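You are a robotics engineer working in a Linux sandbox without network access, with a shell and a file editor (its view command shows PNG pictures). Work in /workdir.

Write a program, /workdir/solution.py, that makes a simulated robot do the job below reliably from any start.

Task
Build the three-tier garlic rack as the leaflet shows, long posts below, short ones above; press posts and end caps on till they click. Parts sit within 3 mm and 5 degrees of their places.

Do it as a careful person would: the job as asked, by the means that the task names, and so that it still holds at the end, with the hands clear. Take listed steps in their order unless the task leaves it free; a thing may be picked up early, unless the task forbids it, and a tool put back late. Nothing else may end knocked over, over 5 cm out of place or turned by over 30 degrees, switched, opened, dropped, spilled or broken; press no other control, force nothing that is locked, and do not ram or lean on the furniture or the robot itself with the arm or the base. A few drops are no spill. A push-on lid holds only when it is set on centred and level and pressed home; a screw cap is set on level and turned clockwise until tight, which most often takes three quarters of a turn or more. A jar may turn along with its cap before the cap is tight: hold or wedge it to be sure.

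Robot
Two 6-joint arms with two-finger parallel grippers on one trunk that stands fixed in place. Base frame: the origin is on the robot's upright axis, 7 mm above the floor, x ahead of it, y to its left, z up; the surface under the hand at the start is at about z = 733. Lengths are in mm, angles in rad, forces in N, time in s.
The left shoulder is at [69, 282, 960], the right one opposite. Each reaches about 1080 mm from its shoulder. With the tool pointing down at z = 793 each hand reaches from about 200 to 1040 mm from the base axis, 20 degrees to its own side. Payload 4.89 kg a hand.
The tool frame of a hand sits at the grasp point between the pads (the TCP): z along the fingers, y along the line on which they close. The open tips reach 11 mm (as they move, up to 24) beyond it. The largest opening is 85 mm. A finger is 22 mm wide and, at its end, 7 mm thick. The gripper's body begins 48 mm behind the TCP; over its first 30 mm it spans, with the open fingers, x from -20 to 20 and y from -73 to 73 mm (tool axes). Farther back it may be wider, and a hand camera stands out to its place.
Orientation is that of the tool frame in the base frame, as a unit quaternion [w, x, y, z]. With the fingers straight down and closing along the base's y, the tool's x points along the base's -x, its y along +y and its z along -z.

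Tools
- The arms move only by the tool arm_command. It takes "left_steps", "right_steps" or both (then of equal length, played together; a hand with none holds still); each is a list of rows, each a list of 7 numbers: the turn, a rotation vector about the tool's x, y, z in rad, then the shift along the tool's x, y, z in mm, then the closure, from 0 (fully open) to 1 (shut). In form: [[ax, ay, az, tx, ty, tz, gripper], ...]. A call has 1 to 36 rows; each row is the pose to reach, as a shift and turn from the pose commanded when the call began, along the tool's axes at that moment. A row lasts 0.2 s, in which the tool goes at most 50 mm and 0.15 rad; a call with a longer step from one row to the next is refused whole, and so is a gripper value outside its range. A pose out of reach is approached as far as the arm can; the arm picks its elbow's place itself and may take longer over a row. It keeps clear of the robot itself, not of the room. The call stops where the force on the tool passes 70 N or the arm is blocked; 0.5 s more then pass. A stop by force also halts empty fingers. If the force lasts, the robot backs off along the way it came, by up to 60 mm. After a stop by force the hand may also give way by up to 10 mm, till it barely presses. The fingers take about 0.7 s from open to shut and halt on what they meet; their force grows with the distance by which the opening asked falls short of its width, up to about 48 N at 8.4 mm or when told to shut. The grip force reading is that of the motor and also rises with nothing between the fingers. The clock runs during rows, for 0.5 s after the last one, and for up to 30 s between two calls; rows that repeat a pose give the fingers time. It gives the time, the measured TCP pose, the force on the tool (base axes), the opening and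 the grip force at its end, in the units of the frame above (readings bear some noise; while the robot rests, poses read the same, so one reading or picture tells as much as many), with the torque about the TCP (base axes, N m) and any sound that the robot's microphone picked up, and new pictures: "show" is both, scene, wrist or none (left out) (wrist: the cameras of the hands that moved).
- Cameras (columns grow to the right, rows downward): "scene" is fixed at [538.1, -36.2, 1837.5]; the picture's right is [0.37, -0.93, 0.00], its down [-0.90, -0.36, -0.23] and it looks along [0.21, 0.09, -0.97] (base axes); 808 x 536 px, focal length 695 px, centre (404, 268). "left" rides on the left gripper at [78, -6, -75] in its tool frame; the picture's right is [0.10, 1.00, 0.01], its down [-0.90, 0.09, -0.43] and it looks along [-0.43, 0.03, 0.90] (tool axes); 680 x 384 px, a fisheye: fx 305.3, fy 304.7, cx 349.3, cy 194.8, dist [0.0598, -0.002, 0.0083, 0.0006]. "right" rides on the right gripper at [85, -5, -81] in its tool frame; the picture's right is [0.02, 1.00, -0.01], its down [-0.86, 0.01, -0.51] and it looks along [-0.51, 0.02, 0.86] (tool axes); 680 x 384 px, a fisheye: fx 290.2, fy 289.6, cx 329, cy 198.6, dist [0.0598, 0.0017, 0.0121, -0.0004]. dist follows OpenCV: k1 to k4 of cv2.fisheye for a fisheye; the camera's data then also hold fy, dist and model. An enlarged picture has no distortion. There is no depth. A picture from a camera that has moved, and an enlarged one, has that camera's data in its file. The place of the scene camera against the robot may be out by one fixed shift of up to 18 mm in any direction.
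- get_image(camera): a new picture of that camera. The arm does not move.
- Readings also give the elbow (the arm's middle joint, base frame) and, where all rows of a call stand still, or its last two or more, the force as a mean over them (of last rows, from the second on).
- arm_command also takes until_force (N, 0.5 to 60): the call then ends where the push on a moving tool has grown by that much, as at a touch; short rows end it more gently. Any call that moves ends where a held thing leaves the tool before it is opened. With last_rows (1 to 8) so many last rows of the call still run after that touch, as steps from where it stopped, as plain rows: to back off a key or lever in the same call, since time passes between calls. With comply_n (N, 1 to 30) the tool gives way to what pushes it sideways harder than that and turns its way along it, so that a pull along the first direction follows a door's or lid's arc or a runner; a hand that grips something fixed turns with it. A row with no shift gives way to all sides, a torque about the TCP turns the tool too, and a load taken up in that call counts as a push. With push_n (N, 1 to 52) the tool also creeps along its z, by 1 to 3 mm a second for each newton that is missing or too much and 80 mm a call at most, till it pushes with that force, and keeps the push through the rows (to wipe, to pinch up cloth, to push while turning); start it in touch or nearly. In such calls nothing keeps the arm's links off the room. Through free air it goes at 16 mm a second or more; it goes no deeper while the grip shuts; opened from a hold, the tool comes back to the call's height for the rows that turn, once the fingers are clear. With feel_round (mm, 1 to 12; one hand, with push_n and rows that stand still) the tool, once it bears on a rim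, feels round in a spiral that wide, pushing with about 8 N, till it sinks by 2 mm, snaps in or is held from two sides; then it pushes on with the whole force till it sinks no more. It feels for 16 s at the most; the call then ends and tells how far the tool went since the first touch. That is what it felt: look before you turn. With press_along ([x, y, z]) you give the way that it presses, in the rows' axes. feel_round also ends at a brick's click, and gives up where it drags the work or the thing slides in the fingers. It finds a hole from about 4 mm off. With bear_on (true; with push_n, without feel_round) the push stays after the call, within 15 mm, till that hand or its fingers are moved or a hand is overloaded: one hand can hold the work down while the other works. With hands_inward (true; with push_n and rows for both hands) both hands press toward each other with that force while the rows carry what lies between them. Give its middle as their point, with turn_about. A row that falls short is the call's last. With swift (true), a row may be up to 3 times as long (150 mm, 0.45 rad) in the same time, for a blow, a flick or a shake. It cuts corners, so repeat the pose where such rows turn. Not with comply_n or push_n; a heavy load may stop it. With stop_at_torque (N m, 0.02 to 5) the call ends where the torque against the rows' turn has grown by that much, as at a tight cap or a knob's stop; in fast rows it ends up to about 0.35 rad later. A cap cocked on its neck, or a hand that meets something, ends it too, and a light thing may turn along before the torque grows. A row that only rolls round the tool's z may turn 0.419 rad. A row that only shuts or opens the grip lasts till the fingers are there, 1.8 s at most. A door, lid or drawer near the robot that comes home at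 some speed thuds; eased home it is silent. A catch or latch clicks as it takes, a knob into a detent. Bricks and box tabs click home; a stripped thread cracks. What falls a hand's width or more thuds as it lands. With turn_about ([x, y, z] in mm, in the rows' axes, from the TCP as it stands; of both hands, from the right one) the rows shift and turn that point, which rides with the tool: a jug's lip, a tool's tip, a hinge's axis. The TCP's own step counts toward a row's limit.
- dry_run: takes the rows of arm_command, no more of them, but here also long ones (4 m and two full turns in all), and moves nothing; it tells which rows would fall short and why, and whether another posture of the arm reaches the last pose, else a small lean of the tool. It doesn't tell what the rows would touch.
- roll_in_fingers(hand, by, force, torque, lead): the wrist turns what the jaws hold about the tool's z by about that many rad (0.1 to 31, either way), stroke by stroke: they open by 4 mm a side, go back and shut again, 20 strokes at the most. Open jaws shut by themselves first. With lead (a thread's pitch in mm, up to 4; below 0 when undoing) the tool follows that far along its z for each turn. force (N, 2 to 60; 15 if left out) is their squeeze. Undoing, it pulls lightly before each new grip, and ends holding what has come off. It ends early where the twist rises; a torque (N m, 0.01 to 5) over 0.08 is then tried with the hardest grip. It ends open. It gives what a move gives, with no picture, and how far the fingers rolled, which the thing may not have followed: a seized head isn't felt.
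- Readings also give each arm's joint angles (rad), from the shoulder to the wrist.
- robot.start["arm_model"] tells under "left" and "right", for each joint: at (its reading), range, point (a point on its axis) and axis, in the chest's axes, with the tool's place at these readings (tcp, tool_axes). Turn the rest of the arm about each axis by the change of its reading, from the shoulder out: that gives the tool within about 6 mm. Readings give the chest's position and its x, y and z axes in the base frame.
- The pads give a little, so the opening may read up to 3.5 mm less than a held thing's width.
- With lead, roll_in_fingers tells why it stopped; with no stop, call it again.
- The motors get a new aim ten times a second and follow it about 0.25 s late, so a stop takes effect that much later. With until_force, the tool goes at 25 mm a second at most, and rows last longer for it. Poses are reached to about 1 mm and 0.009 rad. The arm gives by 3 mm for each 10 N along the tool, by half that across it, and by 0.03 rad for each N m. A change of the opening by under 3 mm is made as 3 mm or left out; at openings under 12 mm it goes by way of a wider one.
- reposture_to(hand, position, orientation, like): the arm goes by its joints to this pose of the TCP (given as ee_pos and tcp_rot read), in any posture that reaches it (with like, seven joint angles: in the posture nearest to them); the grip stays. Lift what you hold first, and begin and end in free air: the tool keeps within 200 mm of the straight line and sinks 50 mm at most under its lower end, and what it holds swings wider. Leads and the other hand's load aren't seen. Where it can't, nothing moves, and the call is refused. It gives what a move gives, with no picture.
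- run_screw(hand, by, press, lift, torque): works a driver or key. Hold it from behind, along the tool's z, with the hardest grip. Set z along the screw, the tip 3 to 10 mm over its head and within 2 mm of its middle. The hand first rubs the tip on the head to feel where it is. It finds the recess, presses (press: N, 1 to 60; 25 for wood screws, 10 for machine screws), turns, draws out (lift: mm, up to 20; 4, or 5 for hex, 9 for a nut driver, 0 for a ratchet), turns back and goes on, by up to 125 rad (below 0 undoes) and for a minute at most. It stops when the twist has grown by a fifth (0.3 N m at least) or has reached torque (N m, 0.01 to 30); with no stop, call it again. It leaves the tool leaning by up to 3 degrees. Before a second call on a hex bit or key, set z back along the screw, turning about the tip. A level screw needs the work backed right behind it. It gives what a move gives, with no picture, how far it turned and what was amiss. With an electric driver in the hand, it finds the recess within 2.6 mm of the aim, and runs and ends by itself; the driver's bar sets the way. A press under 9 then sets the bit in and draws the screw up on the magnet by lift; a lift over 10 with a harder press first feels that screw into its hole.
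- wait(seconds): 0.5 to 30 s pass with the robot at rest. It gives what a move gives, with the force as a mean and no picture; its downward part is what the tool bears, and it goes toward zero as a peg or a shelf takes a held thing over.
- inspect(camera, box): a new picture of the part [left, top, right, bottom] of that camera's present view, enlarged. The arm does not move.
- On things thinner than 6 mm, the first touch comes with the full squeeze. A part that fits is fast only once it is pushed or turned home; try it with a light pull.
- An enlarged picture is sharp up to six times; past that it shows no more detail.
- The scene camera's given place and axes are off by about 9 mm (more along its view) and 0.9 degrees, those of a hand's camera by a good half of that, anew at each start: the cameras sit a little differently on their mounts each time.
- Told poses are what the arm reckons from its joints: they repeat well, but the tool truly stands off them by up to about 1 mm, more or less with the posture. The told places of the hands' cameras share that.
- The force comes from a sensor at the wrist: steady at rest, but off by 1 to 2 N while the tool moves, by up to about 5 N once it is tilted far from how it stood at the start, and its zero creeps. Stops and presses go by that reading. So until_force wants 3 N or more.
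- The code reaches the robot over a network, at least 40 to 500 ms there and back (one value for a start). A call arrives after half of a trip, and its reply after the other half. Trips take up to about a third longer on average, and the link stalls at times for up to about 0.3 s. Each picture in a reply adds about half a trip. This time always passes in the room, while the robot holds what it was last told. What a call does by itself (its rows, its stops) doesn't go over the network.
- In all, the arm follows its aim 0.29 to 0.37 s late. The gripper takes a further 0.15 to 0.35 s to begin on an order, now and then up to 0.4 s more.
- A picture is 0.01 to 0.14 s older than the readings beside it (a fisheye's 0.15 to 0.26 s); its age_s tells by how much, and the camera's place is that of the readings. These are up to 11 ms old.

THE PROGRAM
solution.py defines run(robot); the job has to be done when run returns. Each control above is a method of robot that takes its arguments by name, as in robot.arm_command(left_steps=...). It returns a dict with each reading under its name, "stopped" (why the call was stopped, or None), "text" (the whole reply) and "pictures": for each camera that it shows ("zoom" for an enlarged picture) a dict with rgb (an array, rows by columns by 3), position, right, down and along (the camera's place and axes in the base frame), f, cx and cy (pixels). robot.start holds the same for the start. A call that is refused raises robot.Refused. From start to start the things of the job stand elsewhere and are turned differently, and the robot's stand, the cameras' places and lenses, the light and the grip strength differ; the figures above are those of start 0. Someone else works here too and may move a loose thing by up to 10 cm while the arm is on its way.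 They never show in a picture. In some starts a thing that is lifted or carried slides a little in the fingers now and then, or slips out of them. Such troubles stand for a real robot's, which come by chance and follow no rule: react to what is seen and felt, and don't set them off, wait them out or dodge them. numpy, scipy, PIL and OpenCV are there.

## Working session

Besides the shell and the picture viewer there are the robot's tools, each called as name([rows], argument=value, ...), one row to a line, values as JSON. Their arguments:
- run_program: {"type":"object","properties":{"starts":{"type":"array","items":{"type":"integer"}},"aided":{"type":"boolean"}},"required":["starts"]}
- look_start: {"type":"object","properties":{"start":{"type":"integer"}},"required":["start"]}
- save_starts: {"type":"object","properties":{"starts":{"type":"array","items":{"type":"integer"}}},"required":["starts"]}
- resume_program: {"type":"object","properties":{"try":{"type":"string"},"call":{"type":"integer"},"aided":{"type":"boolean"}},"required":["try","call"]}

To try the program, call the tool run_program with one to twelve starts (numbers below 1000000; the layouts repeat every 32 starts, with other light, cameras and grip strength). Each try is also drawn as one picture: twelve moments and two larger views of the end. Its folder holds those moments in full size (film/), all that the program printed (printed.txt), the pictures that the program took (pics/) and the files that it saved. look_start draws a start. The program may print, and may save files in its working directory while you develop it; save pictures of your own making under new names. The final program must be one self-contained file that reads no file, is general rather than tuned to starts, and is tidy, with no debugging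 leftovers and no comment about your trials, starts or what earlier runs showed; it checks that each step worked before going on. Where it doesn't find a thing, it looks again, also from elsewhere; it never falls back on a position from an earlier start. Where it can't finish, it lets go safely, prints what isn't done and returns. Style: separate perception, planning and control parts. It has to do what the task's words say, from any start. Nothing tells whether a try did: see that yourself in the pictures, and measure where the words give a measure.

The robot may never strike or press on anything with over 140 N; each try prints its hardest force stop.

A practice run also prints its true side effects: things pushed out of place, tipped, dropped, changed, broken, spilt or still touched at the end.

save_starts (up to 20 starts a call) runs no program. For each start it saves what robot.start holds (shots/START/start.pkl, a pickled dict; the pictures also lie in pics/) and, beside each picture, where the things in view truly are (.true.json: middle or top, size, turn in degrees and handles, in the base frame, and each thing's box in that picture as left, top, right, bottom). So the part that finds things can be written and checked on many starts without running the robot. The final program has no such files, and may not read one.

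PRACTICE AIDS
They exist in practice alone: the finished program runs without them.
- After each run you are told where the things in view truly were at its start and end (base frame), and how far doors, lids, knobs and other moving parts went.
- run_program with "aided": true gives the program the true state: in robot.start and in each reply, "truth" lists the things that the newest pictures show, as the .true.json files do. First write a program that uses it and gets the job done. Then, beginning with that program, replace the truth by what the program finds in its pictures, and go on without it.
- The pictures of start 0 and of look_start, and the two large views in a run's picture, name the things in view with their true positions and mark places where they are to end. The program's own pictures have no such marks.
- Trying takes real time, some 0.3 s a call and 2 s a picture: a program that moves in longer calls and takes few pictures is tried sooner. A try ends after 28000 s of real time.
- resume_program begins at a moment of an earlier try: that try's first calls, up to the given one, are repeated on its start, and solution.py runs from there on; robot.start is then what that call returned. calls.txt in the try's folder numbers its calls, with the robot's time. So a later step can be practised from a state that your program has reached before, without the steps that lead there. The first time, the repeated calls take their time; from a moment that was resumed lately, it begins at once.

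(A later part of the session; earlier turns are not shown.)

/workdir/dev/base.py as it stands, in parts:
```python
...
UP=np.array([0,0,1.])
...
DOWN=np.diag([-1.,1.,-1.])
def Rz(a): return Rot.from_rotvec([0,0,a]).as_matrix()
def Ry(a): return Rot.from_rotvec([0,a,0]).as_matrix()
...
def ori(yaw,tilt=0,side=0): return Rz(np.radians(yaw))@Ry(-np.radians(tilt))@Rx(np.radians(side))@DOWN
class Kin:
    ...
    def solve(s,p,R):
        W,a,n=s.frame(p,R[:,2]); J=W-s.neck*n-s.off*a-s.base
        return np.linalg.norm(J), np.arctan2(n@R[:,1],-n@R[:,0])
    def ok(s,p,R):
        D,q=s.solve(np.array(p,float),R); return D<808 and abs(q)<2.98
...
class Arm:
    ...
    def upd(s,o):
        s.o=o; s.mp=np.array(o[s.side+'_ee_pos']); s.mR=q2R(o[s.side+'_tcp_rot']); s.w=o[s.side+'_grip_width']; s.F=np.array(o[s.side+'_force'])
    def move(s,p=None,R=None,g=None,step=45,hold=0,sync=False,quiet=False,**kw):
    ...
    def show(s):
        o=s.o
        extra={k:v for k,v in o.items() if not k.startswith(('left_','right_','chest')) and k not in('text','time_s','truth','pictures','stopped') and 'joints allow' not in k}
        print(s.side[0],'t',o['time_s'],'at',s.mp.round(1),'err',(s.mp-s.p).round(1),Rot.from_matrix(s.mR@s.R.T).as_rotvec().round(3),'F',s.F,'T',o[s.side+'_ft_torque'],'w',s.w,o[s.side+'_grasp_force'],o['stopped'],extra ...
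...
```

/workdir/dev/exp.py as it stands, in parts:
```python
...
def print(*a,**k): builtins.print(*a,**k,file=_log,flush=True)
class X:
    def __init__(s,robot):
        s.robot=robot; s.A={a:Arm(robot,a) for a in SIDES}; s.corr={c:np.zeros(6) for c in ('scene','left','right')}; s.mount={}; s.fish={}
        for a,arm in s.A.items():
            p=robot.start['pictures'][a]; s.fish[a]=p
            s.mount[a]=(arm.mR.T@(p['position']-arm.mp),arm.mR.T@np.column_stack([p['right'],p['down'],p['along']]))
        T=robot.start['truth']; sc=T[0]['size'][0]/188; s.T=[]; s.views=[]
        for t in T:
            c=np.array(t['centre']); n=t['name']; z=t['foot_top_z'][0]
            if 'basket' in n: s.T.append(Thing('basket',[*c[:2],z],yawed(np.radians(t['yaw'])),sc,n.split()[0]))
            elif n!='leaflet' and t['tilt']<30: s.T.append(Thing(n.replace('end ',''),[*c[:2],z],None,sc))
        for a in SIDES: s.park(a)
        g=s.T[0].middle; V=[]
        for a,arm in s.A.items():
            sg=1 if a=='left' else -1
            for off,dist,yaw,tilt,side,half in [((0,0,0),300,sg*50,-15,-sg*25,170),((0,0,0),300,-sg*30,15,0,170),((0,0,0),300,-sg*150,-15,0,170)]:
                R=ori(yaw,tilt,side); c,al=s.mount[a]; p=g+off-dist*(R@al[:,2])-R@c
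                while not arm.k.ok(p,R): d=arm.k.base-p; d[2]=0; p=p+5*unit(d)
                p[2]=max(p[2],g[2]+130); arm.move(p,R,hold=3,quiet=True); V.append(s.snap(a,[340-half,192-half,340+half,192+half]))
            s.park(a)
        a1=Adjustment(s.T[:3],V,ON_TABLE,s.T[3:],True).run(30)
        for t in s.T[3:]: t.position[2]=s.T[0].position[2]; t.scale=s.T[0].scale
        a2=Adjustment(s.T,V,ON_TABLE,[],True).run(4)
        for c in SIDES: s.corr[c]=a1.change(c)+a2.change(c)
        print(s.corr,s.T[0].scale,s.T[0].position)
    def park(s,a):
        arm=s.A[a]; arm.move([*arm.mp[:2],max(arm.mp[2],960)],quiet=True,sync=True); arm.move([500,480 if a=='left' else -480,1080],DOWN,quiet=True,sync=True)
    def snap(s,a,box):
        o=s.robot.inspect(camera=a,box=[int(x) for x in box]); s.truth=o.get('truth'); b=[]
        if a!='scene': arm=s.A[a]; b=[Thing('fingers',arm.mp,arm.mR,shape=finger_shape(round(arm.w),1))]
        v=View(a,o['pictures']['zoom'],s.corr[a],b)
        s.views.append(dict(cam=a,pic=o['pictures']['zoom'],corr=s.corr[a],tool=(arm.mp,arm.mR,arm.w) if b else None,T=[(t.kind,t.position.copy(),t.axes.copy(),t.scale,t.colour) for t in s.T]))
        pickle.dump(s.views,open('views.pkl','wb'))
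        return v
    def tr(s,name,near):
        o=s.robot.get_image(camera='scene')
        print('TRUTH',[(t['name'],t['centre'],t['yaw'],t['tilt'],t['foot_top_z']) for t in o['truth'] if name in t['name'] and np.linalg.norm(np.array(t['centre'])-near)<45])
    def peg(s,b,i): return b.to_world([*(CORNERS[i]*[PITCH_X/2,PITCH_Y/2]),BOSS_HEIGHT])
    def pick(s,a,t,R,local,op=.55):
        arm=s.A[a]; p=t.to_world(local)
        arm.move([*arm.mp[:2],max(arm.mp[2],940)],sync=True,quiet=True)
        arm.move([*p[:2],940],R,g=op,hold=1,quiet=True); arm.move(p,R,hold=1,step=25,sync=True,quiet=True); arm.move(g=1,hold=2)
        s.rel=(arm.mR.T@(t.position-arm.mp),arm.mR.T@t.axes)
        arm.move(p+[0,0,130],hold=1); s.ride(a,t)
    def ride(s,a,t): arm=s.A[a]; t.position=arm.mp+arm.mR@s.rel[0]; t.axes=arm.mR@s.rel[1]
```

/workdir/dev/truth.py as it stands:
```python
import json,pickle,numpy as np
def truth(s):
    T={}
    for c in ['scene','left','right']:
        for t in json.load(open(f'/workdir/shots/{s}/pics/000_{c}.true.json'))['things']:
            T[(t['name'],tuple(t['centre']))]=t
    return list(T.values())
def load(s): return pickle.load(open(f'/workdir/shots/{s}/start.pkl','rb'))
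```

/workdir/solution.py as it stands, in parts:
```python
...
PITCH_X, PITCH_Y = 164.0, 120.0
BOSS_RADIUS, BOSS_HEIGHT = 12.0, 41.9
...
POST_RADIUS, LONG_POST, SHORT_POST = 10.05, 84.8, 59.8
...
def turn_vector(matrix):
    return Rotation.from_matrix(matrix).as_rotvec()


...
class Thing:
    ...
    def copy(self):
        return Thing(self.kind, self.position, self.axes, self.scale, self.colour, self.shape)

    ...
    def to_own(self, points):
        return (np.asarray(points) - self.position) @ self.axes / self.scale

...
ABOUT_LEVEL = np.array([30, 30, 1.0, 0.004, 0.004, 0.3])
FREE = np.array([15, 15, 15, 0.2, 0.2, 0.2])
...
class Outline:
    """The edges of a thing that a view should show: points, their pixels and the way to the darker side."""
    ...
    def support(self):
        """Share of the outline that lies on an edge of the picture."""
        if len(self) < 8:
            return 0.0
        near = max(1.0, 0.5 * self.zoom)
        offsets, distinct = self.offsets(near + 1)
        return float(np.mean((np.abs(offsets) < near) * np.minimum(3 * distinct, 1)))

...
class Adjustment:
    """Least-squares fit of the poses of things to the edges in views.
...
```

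View /workdir/start0/pics/000_scene.png

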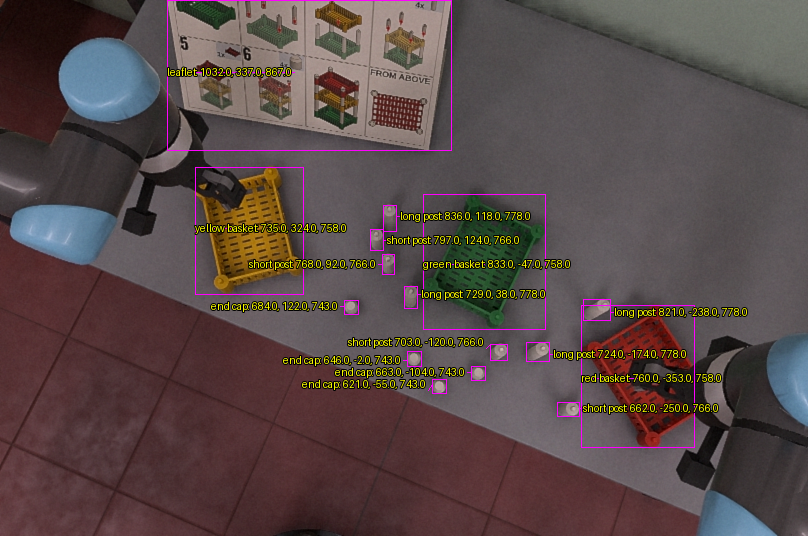

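```bash
cd /workdir && ls runs/005_start0 runs/005_start0/film runs/005_start0/pics | head -80; cat runs/005_start0/log.txt | head -40; cd dev; python -c "
from truth import *
for t in truth(0): print(t)
d=load(0); print(d.keys()); print(d['arm_model'])
"
```

```text
runs/005_start0:
calls.txt
film
film.png
log.txt
pics
printed.txt
solution.py
views.pkl

runs/005_start0/film:
00_0s.png
01_20s.png
02_40s.png
03_67s.png
04_85s.png
05_103s.png
06_116s.png
07_138s.png
08_160s.png
09_199s.png
10_234s.png
11_247s.png

runs/005_start0/pics:
000_left.json
000_left.png
000_right.json
000_right.png
000_scene.json
000_scene.png
008_zoom.json
008_zoom.png
010_zoom.json
010_zoom.png
013_zoom.json
013_zoom.png
018_zoom.json
018_zoom.png
021_zoom.json
021_zoom.png
023_zoom.json
023_zoom.png
039_zoom.json
039_zoom.png
040_zoom.json
040_zoom.png
060_zoom.json
060_zoom.png
068_scene.json
068_scene.png
079_zoom.json
079_zoom.png
080_zoom.json
080_zoom.png
099_zoom.json
099_zoom.png
106_scene.json
106_scene.png
116_zoom.json
116_zoom.png
117_zoom.json
117_zoom.png
135_zoom.json
135_zoom.png
142_scene.json
142_scene.png
152_zoom.json
152_zoom.png
153_zoom.json
153_zoom.png
171_zoom.json
171_zoom.png
178_scene.json
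178_scene.png
{'scene': array([0., 0., 0., 0., 0., 0.]), 'left': array([-2.16039897, -5.29552806, -1.97790298, -0.005715  , -0.00170674, -0.01255076]), 'right': array([ 0.72756237,  0.33938921,  1.84093435,  0.00415518, -0.00396368, -0.00430735])} 0.9332838160028857 [832.90869622 -46.49634288 735.0201066 ]
[array([913.37513453,   3.67884196, 774.12469847]), array([760.73696319,  15.0149391 , 774.12469855]), array([752.44225795, -96.67152773, 774.12469851]), array([ 905.0804293 , -108.00762488,  774.12469844])]
===== left -30 30 (0, 0)
l t 60.7 at [834.9 115.1 804. ] err [-0.3  0.3  1. ] [ 0.003 -0.     0.   ] F [-0.6  0.4 -0.3] T [-0.05, -0.1, 0.02] w 18.0 48.2 None 
l t 62.4 at [835.7 115.2 933.9] err [0.5 0.4 0.9] [0.003 0.002 0.001] F [-0.2  0.5 -1.2] T [-0.06, -0.11, -0.02] w 18.4 47.5 None 
l t 67.5 at [913.3   4.1 864.6] err [ 0.2 -0.1 -0.5] [-0.001 -0.    -0.002] F [ 0.   0.4 -0.9] T [-0.05, -0.07, 0.02] w 18.4 47.3 None 
1330.5 [359.5  90.6]
inhand [-3.74951098 -0.36218212  8.25688884] [ 0.00932402 -0.0010657   0.00546669] 0.7932561635971069
peg [ 2.24386141 -0.7945021   2.89269092] 0.9328724145889282
l t 69.6 at [915.2   4.9 862.4] err [-0.1  0.2 -0.4] [ 0. -0. -0.] F [-0.2  0.4  0.1] T [-0.06, -0.01, 0.03] w 18.4 48.2 None 
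10.0 [-0.   0.2  9.7] l t 71.3 at [915.3   4.9 860.5] err [-0.   0.2 -0.3] [ 0. -0. -0.] F [-0.5  0.6 -0.4] T [-0.09, -0.08, -0.01] w 18.4 47.5 None 
8.0 [-0.   0.1  7.7] l t 72.8 at [915.3   4.8 858.5] err [-0.   0.1 -0.3] [ 0. -0. -0.] F [-0.1  0.6  0.3] T [-0.08, 0.01, 0.0] w 18.4 47.9 None 
6.0 [-0.   0.1  5.9] l t 74.3 at [915.3   4.8 856.7] err [-0.   0.1 -0.1] [ 0. -0. -0.] F [-0.2  0.5  0.3] T [-0.09, -0.01, -0.01] w 18.4 47.5 None 
4.0 [0.1 0.2 4.1] l t 76.0 at [915.4   4.9 854.9] err [0.1 0.2 0.1] [ 0. -0. -0.] F [-0.6  0.3  0.3] T [-0.06, -0.06, 0.0] w 18.4 47.6 None 
2.0 [-0.   0.2  2.2] l t 77.5 at [915.3   4.9 853. ] err [-0.   0.2  0.2] [ 0. -0. -0.] F [ 0.1  0.5 -0.4] T [-0.09, -0.02, 0.0] w 18.4 47.1 None 
0.0 [-0.1 -0.1  0.4] l t 79.0 at [915.2   4.6 851.2] err [-0.1 -0.1  0.4] [ 0. -0. -0.] F [-0.5  0.4 -0.2] T [-0.11, -0.08, -0.01] w 18.4 47.6 None 
-2.0 [-0.   0.1 -2. ] l t 80.4 at [915.3   4.8 848.8] err [-0.   0.1  0. ] [ 0. -0. -0.] F [-0.4  0.8 -0.1] T [-0.11, -0.06, -0.02] w 18.4 47.9 None 
-4.0 [-0.3  0.2 -3.9] l t 81.9 at [915.    4.9 846.9] err [-0.3  0.2  0.1] [ 0. -0. -0.] F [-0.5  0.8  0. ] T [-0.12, -0.06, -0.01] w 18.4 47.9 None 
-6.0 [-0.   0.2 -5.9] l t 83.4 at [915.3   4.9 844.9] err [-0.   0.2  0.1] [ 0. -0. -0.] F [-0.4  0.2  0.2] T [-0.03, -0.07, 0.03] w 18.4 48.0 None 
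-8.0 [-0.1  0.1 -6. ] l t 85.0 at [915.2   4.8 844.8] err [-0.1  0.1  2. ] [ 0. -0. -0.] F [-0.4  0.4  3.2] T [-0.04, -0.01, 0.03] w 18.4 47.7 None 
-10.0 [-0.1  0.  -6. ] l t 86.4 at [915.2   4.7 844.8] err [-0.1  0.   4. ] [ 0.    -0.002 -0.   ] F [-1.5  0.5  5.7] T [-0.02, -0.1, 0.04] w 18.4 47.2 None 
-12.0 [-0.1 -0.1 -6.1] l t 87.9 at [915.2   4.6 844.7] err [-0.1 -0.1  5.9] [ 0.    -0.004 -0.   ] F [-1.6  0.8  8.6] T [0.02, -0.01, 0.04] w 18.4 47.9 None 
-14.0 [-0.2 -0.2 -6.1] l t 89.4 at [915.1   4.5 844.7] err [-0.2 -0.2  7.9] [ 0.    -0.004 -0.   ] F [-2.4  1.3 11.8] T [0.02, 0.01, 0.03] w 18.4 47.6 None 
-16.0 [-0.2 -0.3 -6.1] l t 90.8 at [915.1   4.4 844.7] err [-0.2 -0.3  9.9] [ 0.    -0.006  0.   ] F [-2.2  1.8 12.8] T [0.0, 0.03, 0.0] w 18.4 48.1 None 
l t 92.2 at [915.    4.3 850.4] err [-0.3 -0.4 -0.4] [ 0. -0. -0.] F [-0.5  0.5 -0.6] T [-0.08, -0.12, -0.01] w 18.4 48.0 None 
l t 94.0 at [915.    4.3 850.8] err [-0.3 -0.4  0. ] [ 0.    -0.002 -0.   ] F [-0.5  0.6 -0.5] T [-0.08, -0.11, -0.01] w 38.9 0.1 None 
l t 95.5 at [915.3   4.5 911.6] err [-0.  -0.2  0.8] [ 0.    -0.002 -0.   ] F [-0.1  0.4 -0.1] T [-0.06, -0.04, 0.01] w 38.9 0.0 None 
TRUTH [('long post', [916.0, 5.0, 820.0], -34.0, 0, [774.0, 865.0])]
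[916.72268715   4.64914504 772.75130422]
===== right 30 10 (0, 1.5)
r t 111.9 at [ 821.4 -233.8  803.2] err [ 0.  -0.8  0.2] [-0.005 -0.003  0.002] F [-0.4  0.2  0.5] T [-0.06, -0.07, -0.04] w 18.7 47.9 None 
r t 113.5 at [ 821.2 -233.4  933.1] err [-0.2 -0.4  0.1] [-0.005 -0.003  0.002] F [ 0.   0.9 -0.5] T [-0.14, -0.01, -0.07] w 18.7 47.8 None 
r t 118.6 at [ 905.6 -108.6  864.6] err [0.3 0.5 0.3] [0.002 0.001 0.   ] F [-0.1  0.5  0.5] T [-0.1, -0.03, -0.04] w 18.7 47.5 None 
1258.9 [264.3 106.8]
inhand [ 0.02764948 -0.97318206 -0.48359885] [ 0.01429191  0.00788608 -0.0012546 ] 0.8064516186714172
peg [-0.62278642 -0.28600024  0.01619035] 0.985962450504303
r t 120.7 at [ 907.8 -105.4  852.2] err [-0.6 -0.1 -0.2] [-0.  0. -0.] F [0.3 0.7 0. ] T [-0.1, 0.05, -0.06] w 18.7 47.7 None 
10.0 [0.3 0.3 9.8] r t 122.2 at [ 908.7 -105.   850.2] err [ 0.3  0.3 -0.2] [-0.002 -0.001 -0.   ] F [-0.3  0.   0.7] T [-0.1, -0.09, -0.06] w 18.7 47.5 None 
8.0 [0.4 0.2 7.7] r t 123.6 at [ 908.8 -105.1  848.1] err [ 0.4  0.2 -0.3] [-0.  0. -0.] F [0.1 0.4 0.1] T [-0.08, 0.01, -0.04] w 18.7 47.9 None 
6.0 [0.6 0.  6. ] r t 125.1 at [ 909.  -105.3  846.4] err [0.6 0.  0. ] [-0.  0. -0.] F [-0.3  0.4  0.3] T [-0.1, -0.04, -0.05] w 18.7 47.3 None 
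{'name': 'green basket', 'centre': [833.0, -47.0, 758.0], 'size': [180.0, 136.0, 50.0], 'yaw': -4.0, 'tilt': 0, 'foot_top_z': [733.0, 782.0], 'box': [429, 147, 541, 262]}
{'name': 'yellow basket', 'centre': [735.0, 324.0, 758.0], 'size': [180.0, 136.0, 50.0], 'yaw': -143.0, 'tilt': 0, 'foot_top_z': [733.0, 782.0], 'box': [605, 100, 679, 219]}
{'name': 'red basket', 'centre': [760.0, -353.0, 758.0], 'size': [180.0, 136.0, 50.0], 'yaw': -128.0, 'tilt': 0, 'foot_top_z': [733.0, 782.0], 'box': [213, 82, 374, 231]}
{'name': 'long post', 'centre': [729.0, 38.0, 778.0], 'size': [19.0, 18.0, 91.0], 'yaw': 15.0, 'tilt': 0, 'foot_top_z': [733.0, 824.0], 'box': [532, 142, 575, 175]}
{'name': 'long post', 'centre': [724.0, -174.0, 778.0], 'size': [19.0, 18.0, 91.0], 'yaw': 27.0, 'tilt': 0, 'foot_top_z': [733.0, 824.0], 'box': [413, 129, 446, 164]}
{'name': 'long post', 'centre': [836.0, 118.0, 778.0], 'size': [19.0, 18.0, 91.0], 'yaw': -36.0, 'tilt': 0, 'foot_top_z': [733.0, 824.0], 'box': [546, 200, 583, 236]}
{'name': 'long post', 'centre': [821.0, -238.0, 778.0], 'size': [19.0, 18.0, 91.0], 'yaw': -14.0, 'tilt': 0, 'foot_top_z': [733.0, 824.0], 'box': [365, 188, 385, 229]}
{'name': 'short post', 'centre': [662.0, -250.0, 766.0], 'size': [19.0, 18.0, 67.0], 'yaw': 14.0, 'tilt': 0, 'foot_top_z': [733.0, 800.0], 'box': [364, 82, 386, 104]}
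{'name': 'short post', 'centre': [703.0, -120.0, 766.0], 'size': [19.0, 18.0, 67.0], 'yaw': 7.0, 'tilt': 0, 'foot_top_z': [733.0, 800.0], 'box': [450, 117, 481, 144]}
{'name': 'short post', 'centre': [768.0, 92.0, 766.0], 'size': [19.0, 18.0, 67.0], 'yaw': 15.0, 'tilt': 0, 'foot_top_z': [733.0, 800.0], 'box': [549, 166, 579, 191]}
{'name': 'short post', 'centre': [797.0, 124.0, 766.0], 'size': [19.0, 18.0, 67.0], 'yaw': -27.0, 'tilt': 0, 'foot_top_z': [733.0, 800.0], 'box': [556, 182, 585, 207]}
{'name': 'end cap', 'centre': [684.0, 122.0, 743.0], 'size': [21.0, 20.0, 20.0], 'yaw': -15.0, 'tilt': 0, 'foot_top_z': [733.0, 753.0], 'box': [575, 121, 592, 137]}
{'name': 'end cap', 'centre': [621.0, -55.0, 743.0], 'size': [21.0, 20.0, 20.0], 'yaw': 5.0, 'tilt': 0, 'foot_top_z': [733.0, 753.0], 'box': [498, 65, 519, 84]}
{'name': 'end cap', 'centre': [646.0, -2.0, 743.0], 'size': [21.0, 20.0, 20.0], 'yaw': 15.0, 'tilt': 0, 'foot_top_z': [733.0, 753.0], 'box': [524, 87, 544, 105]}
{'name': 'end cap', 'centre': [663.0, -104.0, 743.0], 'size': [21.0, 20.0, 20.0], 'yaw': 24.0, 'tilt': 0, 'foot_top_z': [733.0, 753.0], 'box': [464, 90, 483, 108]}
{'name': 'leaflet', 'centre': [1032.0, 337.0, 867.0], 'size': [425.0, 195.0, 269.0], 'yaw': -78.0, 'tilt': 0, 'foot_top_z': [733.0, 1001.0], 'box': [484, 221, 692, 427]}
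dict_keys(['stopped', 'text', 'time_s', 'left_ee_pos', 'left_tcp_rot', 'left_force', 'left_ft_torque', 'left_grip_width', 'left_grasp_force', 'left_joint angles', 'left_elbow', 'right_ee_pos', 'right_tcp_rot', 'right_force', 'right_ft_torque', 'right_grip_width', 'right_grasp_force', 'right_joint angles', 'right_elbow', 'chest position', 'chest axes', 'pictures', 'arm_model'])
{'left': {'at': [-0.06702, 0.40631, 0.0, 1.43379, 1.84045, 1.57097, -0.06737], 'range': [[-2.96706, 2.96706], [-1.65806, 1.95477], [0.0, 0.0], [0.03491, 2.86234], [-1.15192, 4.76475], [-2.96706, 2.96706], [-3.05433, 3.05433]], 'point': [[60.0, 420.0, 0.0], [69.2, 282.3, 0.0], [69.2, 282.3, 0.0], [228.1, 424.3, 390.4], [605.1, 449.6, 286.1], [613.6, 322.8, 286.1], [713.4, 329.6, 186.2]], 'axis': [[0.0, 0.0, -1.0], [-0.067, 0.9978, 0.0], [0.0, 0.0, 0.0], [-0.067, 0.9978, 0.0], [0.067, -0.9978, 0.0], [0.9978, 0.067, 0.0004], [-0.0004, -0.0002, 1.0]], 'slides': [False, False, False, False, False, False, False], 'tcp': [713.5, 329.6, 44.1], 'tool_axes': [[-1.0, 0.0003, -0.0004], [0.0003, 1.0, 0.0002], [0.0004, 0.0002, -1.0]]}, 'right': {'at': [-0.0288, 0.34278, 0.0, 1.43065, 1.77395, 1.57062, -0.02845], 'range': [[-2.96706, 2.96706], [-1.65806, 1.95477], [0.0, 0.0], [0.03491, 2.86234], [-1.15192, 4.76475], [-2.96706, 2.96706], [-3.05433, 3.05433]], 'point': [[60.0, -420.0, 0.0], [64.0, -282.1, 0.0], [64.0, -282.1, 0.0], [203.0, -417.1, 400.3], [586.8, -428.2, 321.4], [590.5, -301.3, 321.4], [690.5, -304.1, 221.4]], 'axis': [[0.0, 0.0, 1.0], [0.0288, 0.9996, 0.0], [0.0, 0.0, 0.0], [0.0288, 0.9996, 0.0], [-0.0288, -0.9996, 0.0], [-0.9996, 0.0288, -0.0005], [0.0005, 0.0002, -1.0]], 'slides': [False, False, False, False, False, False, False], 'tcp': [690.6, -304.1, 79.4], 'tool_axes': [[-1.0, 0.0004, -0.0005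], [0.0004, 1.0, 0.0002], [0.0005, 0.0002, -1.0]]}}
```

```bash
cd /workdir && sed -i 's/s.T\[3:\],True)/s.T[3:],calibrate=True)/; s/ON_TABLE,\[\],True)/ON_TABLE,[],calibrate=True)/' dev/exp.py && cat > dev/e2.py <<'EOF'
def run(robot):
    x=X(robot); T=x.T; G=T[0]; L=[t for t in T if t.kind=='long post']
    pegs=[x.peg(G,i) for i in range(4)]; print(pegs)
    for a,t,i,yaw,tilt,off,mode in [('left',L[2],0,-30,30,(0,0),'until'),('right',L[3],3,30,25,(0,0),'push'),('left',L[0],1,-30,0,(0,0),'rows'),('right',L[1],2,30,0,(3,1),'feel')]:
        print('=====',a,yaw,tilt,off,mode)
        arm=x.A[a]; R=ori(yaw,tilt)
        if tilt==30: R=ori(-100,0,0); R=Rz(-.35)@Ry(-np.radians(30))@Rz(np.pi)@DOWN; R=R if arm.k.ok(pegs[i]+[0,0,80],R) and arm.k.ok(t.middle,R) else Rz(.4)@R
        x.pick(a,t,R,[0,0,LONG_POST-12])
        arm.move([*arm.p[:2],990],quiet=True); p=pegs[i]+[0,0,22]-R@x.rel[0]; arm.move([*p[:2],990],quiet=True); arm.move(p,hold=3,sync=True); x.ride(a,t)
        v=x.snap(a,[170,100,510,300]); v2=x.snap(a,[250,200,440,330])
        t0=t.copy(); Adjustment([t],[v2],np.array([3,3,3,.05,.05,.05]),T).run(3); print('inhand',arm.mR.T@(t.position-t0.position),arm.mR.T@turn_vector(t.axes@t0.axes.T),Outline(t,v2,T).support())
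        G0=G.copy(); Adjustment([G],[v],ABOUT_LEVEL,T).run(3); print('peg',arm.mR.T@(x.peg(G,i)-x.peg(G0,i)),Outline(G,v,T).support())
        p=arm.mp+x.peg(G,i)-t.position+[*off,0]
        arm.move(p+[0,0,14],hold=2,sync=True)
        if mode=='until':
            o=arm.move(p+[0,0,-10],step=4,until_force=6); print(o['text']); print('depth',arm.mp-p)
            arm.move(sync=False if 0 else True,hold=1)
            o=arm.move(p+[0,0,-40],step=4,until_force=35,sync=True); print(o['text']); print('depth',arm.mp-p)
            o=robot.arm_command(**{a+'_steps':[[0,0,0,0,0,0,1]]*3}); arm.upd(o); arm.show()
        elif mode=='push':
            o=arm.move(p+[0,0,-10],step=4,until_force=6); print('depth',arm.mp-p)
            d=[float(v) for v in arm.mR.T@[0,0,-1]]
            for n in (25,40):
                try:
                    o=robot.arm_command(**{a+'_steps':[[0,0,0,0,0,0,1]]*8},push_n=n,press_along=d); arm.upd(o); arm.show(); print(o['text']); print('depth',arm.mp-p)
                except robot.Refused as e: print('REF',e)
            o=robot.arm_command(**{a+'_steps':[[0,0,0,0,0,0,1]]*3}); arm.upd(o); arm.show()
        elif mode=='rows':
            o=arm.move(p+[0,0,-2],step=4,hold=1); print('depth',arm.mp-p)
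            o=arm.move(p+[0,0,-22],step=4,hold=2); print('depth',arm.mp-p)
            arm.move(p)
        else:
            o=arm.move(p+[0,0,-10],step=4,until_force=4); print('depth',arm.mp-p)
            d=[float(v) for v in arm.mR.T@[0,0,-1]]
            try:
                o=robot.arm_command(**{a+'_steps':[[0,0,0,0,0,0,1]]*3},push_n=35,press_along=d,feel_round=5); arm.upd(o); arm.show(); print(o['text']); print('depth',arm.mp-p)
            except robot.Refused as e: print('REF',e)
            o=robot.arm_command(**{a+'_steps':[[0,0,0,0,0,0,1]]*3}); arm.upd(o); arm.show()
        arm.move(g=.55,hold=2,sync=True); arm.move(p+[0,0,60],hold=1)
        t.position=x.peg(G,i); t.axes=np.eye(3)
        x.park(a); x.tr('long',t.middle); x.tr('green',G.middle); print(t.position)
    # basket
    Y=T[1]; a='left'; arm=x.A[a]
    ax=Y.axes[:,1]*(1 if Y.axes[0,1]<0 else -1)   # toward the robot
    local=Y.to_own(Y.position+ax*Y.scale*PITCH_Y/2+[0,0,33])
    R=np.column_stack([np.cross(ax,-UP),ax,-UP])
    if R[0,0]>0: R=R@Rz(np.pi)
    print('=== basket',local,R)
    x.pick(a,Y,R,local,op=.68)
    v=x.snap(a,[120,20,560,370]); Y0=Y.copy(); Adjustment([Y],[v],FREE,T).run(6); print('inhand',arm.mR.T@(Y.position-Y0.position),arm.mR.T@turn_vector(Y.axes@Y0.axes.T),Outline(Y,v,T).support())
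    x.tr('yellow',Y.middle); print(Y.middle)
    x.rel=(arm.mR.T@(Y.position-arm.mp),arm.mR.T@Y.axes)
    best=None
    for flip in (0,np.pi):
        A=G.axes@Rz(flip); R=A@x.rel[1].T; p=G.position+[0,0,G.scale*(BOSS_HEIGHT+LONG_POST)]-R@x.rel[0]
        D,q=arm.k.solve(p+[0,0,40],R); print(D,q)
        if abs(q)<2.9 and (best is None or D<best[0]): best=(D,p,R)
    _,p,R=best
    arm.move([*arm.p[:2],p[2]+50]); arm.move(p+[0,0,50],R,hold=3); x.ride(a,Y)
    v=x.snap(a,[120,20,560,370]); Y0=Y.copy(); Adjustment([Y],[v],FREE,T).run(4); print('inhand',arm.mR.T@(Y.position-Y0.position),arm.mR.T@turn_vector(Y.axes@Y0.axes.T),Outline(Y,v,T).support())
    arm.move(p+[0,0,14],hold=1,sync=True)
    for dz in np.arange(8,-24,-2.):
        o=arm.move(p+[0,0,dz],hold=1,quiet=True); print(dz,(arm.mp-p).round(1),end=' '); arm.show()
        if o['stopped'] or arm.F[2]>30: break
    arm.move(p); x.tr('yellow',Y.middle-[0,0,50])
    arm.move(g=.68,hold=2); arm.move(p+[0,0,60],hold=1); x.park(a)
    x.tr('yellow',Y.middle-[0,0,50]); x.tr('green',G.middle)
    Y.position=G.position+[0,0,G.scale*(BOSS_HEIGHT+LONG_POST)]; Y.axes=G.axes.copy(); print(Y.position)
    # cap
    C=[t for t in T if t.kind=='cap'][0]; R=ori(-30,0); print('=== cap')
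    x.pick(a,C,R,[0,0,28]); tgt=x.peg(Y,1)
    p=tgt+[0,0,25]-R@x.rel[0]; arm.move([*arm.p[:2],p[2]+20]); arm.move(p+[0,0,20]); arm.move(p,hold=3,sync=True); x.ride(a,C)
    v=x.snap(a,[170,100,510,300]); v2=x.snap(a,[250,200,440,330]); t=C
    t0=t.copy(); Adjustment([t],[v2],np.array([3,3,3,.05,.05,.05]),T).run(3); print('inhand',arm.mR.T@(t.position-t0.position),arm.mR.T@turn_vector(t.axes@t0.axes.T),Outline(t,v2,T).support())
    G0=Y.copy(); Adjustment([Y],[v],ABOUT_LEVEL,T).run(3); print('peg',arm.mR.T@(x.peg(Y,1)-x.peg(G0,1)),Outline(Y,v,T).support())
    p=arm.mp+x.peg(Y,1)-t.position
    arm.move(p+[0,0,14],hold=2,sync=True)
    for dz in np.arange(8,-30,-2.):
        o=arm.move(p+[0,0,dz],hold=1,quiet=True); print(dz,(arm.mp-p).round(1),end=' '); arm.show()
        if o['stopped'] or arm.F[2]>40 or o.get('heard'): break
    arm.move(p); arm.move(g=.55,hold=2); arm.move(p+[0,0,60],hold=1); x.park(a); x.tr('cap',tgt)
    # move the red basket and the rack
    a='right'; arm=x.A[a]; Y=T[1]
    ax=Y.axes[:,1]*(1 if Y.axes[1,1]<0 else -1)
    R=np.column_stack([np.cross(ax,-UP),ax,-UP])
    if R[0,0]>0: R=R@Rz(np.pi)
    p=Y.position+ax*Y.scale*PITCH_Y/2+[0,0,33]
    arm.move(p+[0,0,80],R,g=.68,sync=True); arm.move(p,hold=1,sync=True); arm.move(g=1,hold=2); arm.move(p+[60,-60,0],step=10,hold=2); arm.move(g=.68,hold=2); arm.move(arm.p+[0,0,80]); x.park(a)
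EOF
cat src/*.py dev/base.py dev/exp.py dev/e2.py > solution.py
```

```text
(no output)
```

run_program(starts=[0], aided=true)

```text
start 0: the program ran to its end; ended at 298 s after 173 calls; force stops 0; side effects: none; picture: runs/007_start0/film.png
truly, at the start (base frame, mm): green basket middle [833.0, -47.0, 758.0], turned -4.0 degrees; yellow basket middle [735.0, 324.0, 758.0], turned -143.0 degrees; red basket middle [760.0, -353.0, 758.0], turned -128.0 degrees; long post middle [729.0, 38.0, 778.0], turned 15.0 degrees; long post middle [724.0, -174.0, 778.0], turned 27.0 degrees; long post middle [836.0, 118.0, 778.0], turned -36.0 degrees; long post middle [821.0, -238.0, 778.0], turned -14.0 degrees; short post middle [662.0, -250.0, 766.0], turned 14.0 degrees; short post middle [703.0, -120.0, 766.0], turned 7.0 degrees; short post middle [768.0, 92.0, 766.0], turned 15.0 degrees; short post middle [797.0, 124.0, 766.0], turned -27.0 degrees; end cap middle [684.0, 122.0, 743.0], turned -15.0 degrees; end cap middle [621.0, -55.0, 743.0], turned 5.0 degrees; end cap middle [646.0, -2.0, 743.0], turned 15.0 degrees; end cap middle [663.0, -104.0, 743.0], turned 24.0 degrees; leaflet middle [1032.0, 337.0, 867.0], turned -78.0 degrees
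truly, at the end (base frame, mm): green basket middle [893.0, -106.0, 758.0], turned -4.0 degrees; yellow basket middle [893.0, -106.0, 879.0], turned 176.0 degrees; red basket middle [760.0, -353.0, 758.0], turned -128.0 degrees; long post middle [818.0, -44.0, 818.0], turned 15.0 degrees; long post middle [811.0, -158.0, 818.0], turned 28.0 degrees; long post middle [974.0, -54.0, 818.0], turned -35.0 degrees; long post middle [967.0, -168.0, 818.0], turned -13.0 degrees; short post middle [662.0, -250.0, 766.0], turned 14.0 degrees; short post middle [703.0, -120.0, 766.0], turned 7.0 degrees; short post middle [768.0, 92.0, 766.0], turned 15.0 degrees; short post middle [797.0, 124.0, 766.0], turned -27.0 degrees; end cap middle [700.0, 67.0, 743.0], turned -20.0 degrees; end cap middle [621.0, -55.0, 743.0], turned 5.0 degrees; end cap middle [646.0, -2.0, 743.0], turned 15.0 degrees; end cap middle [663.0, -104.0, 743.0], turned 24.0 degrees
```

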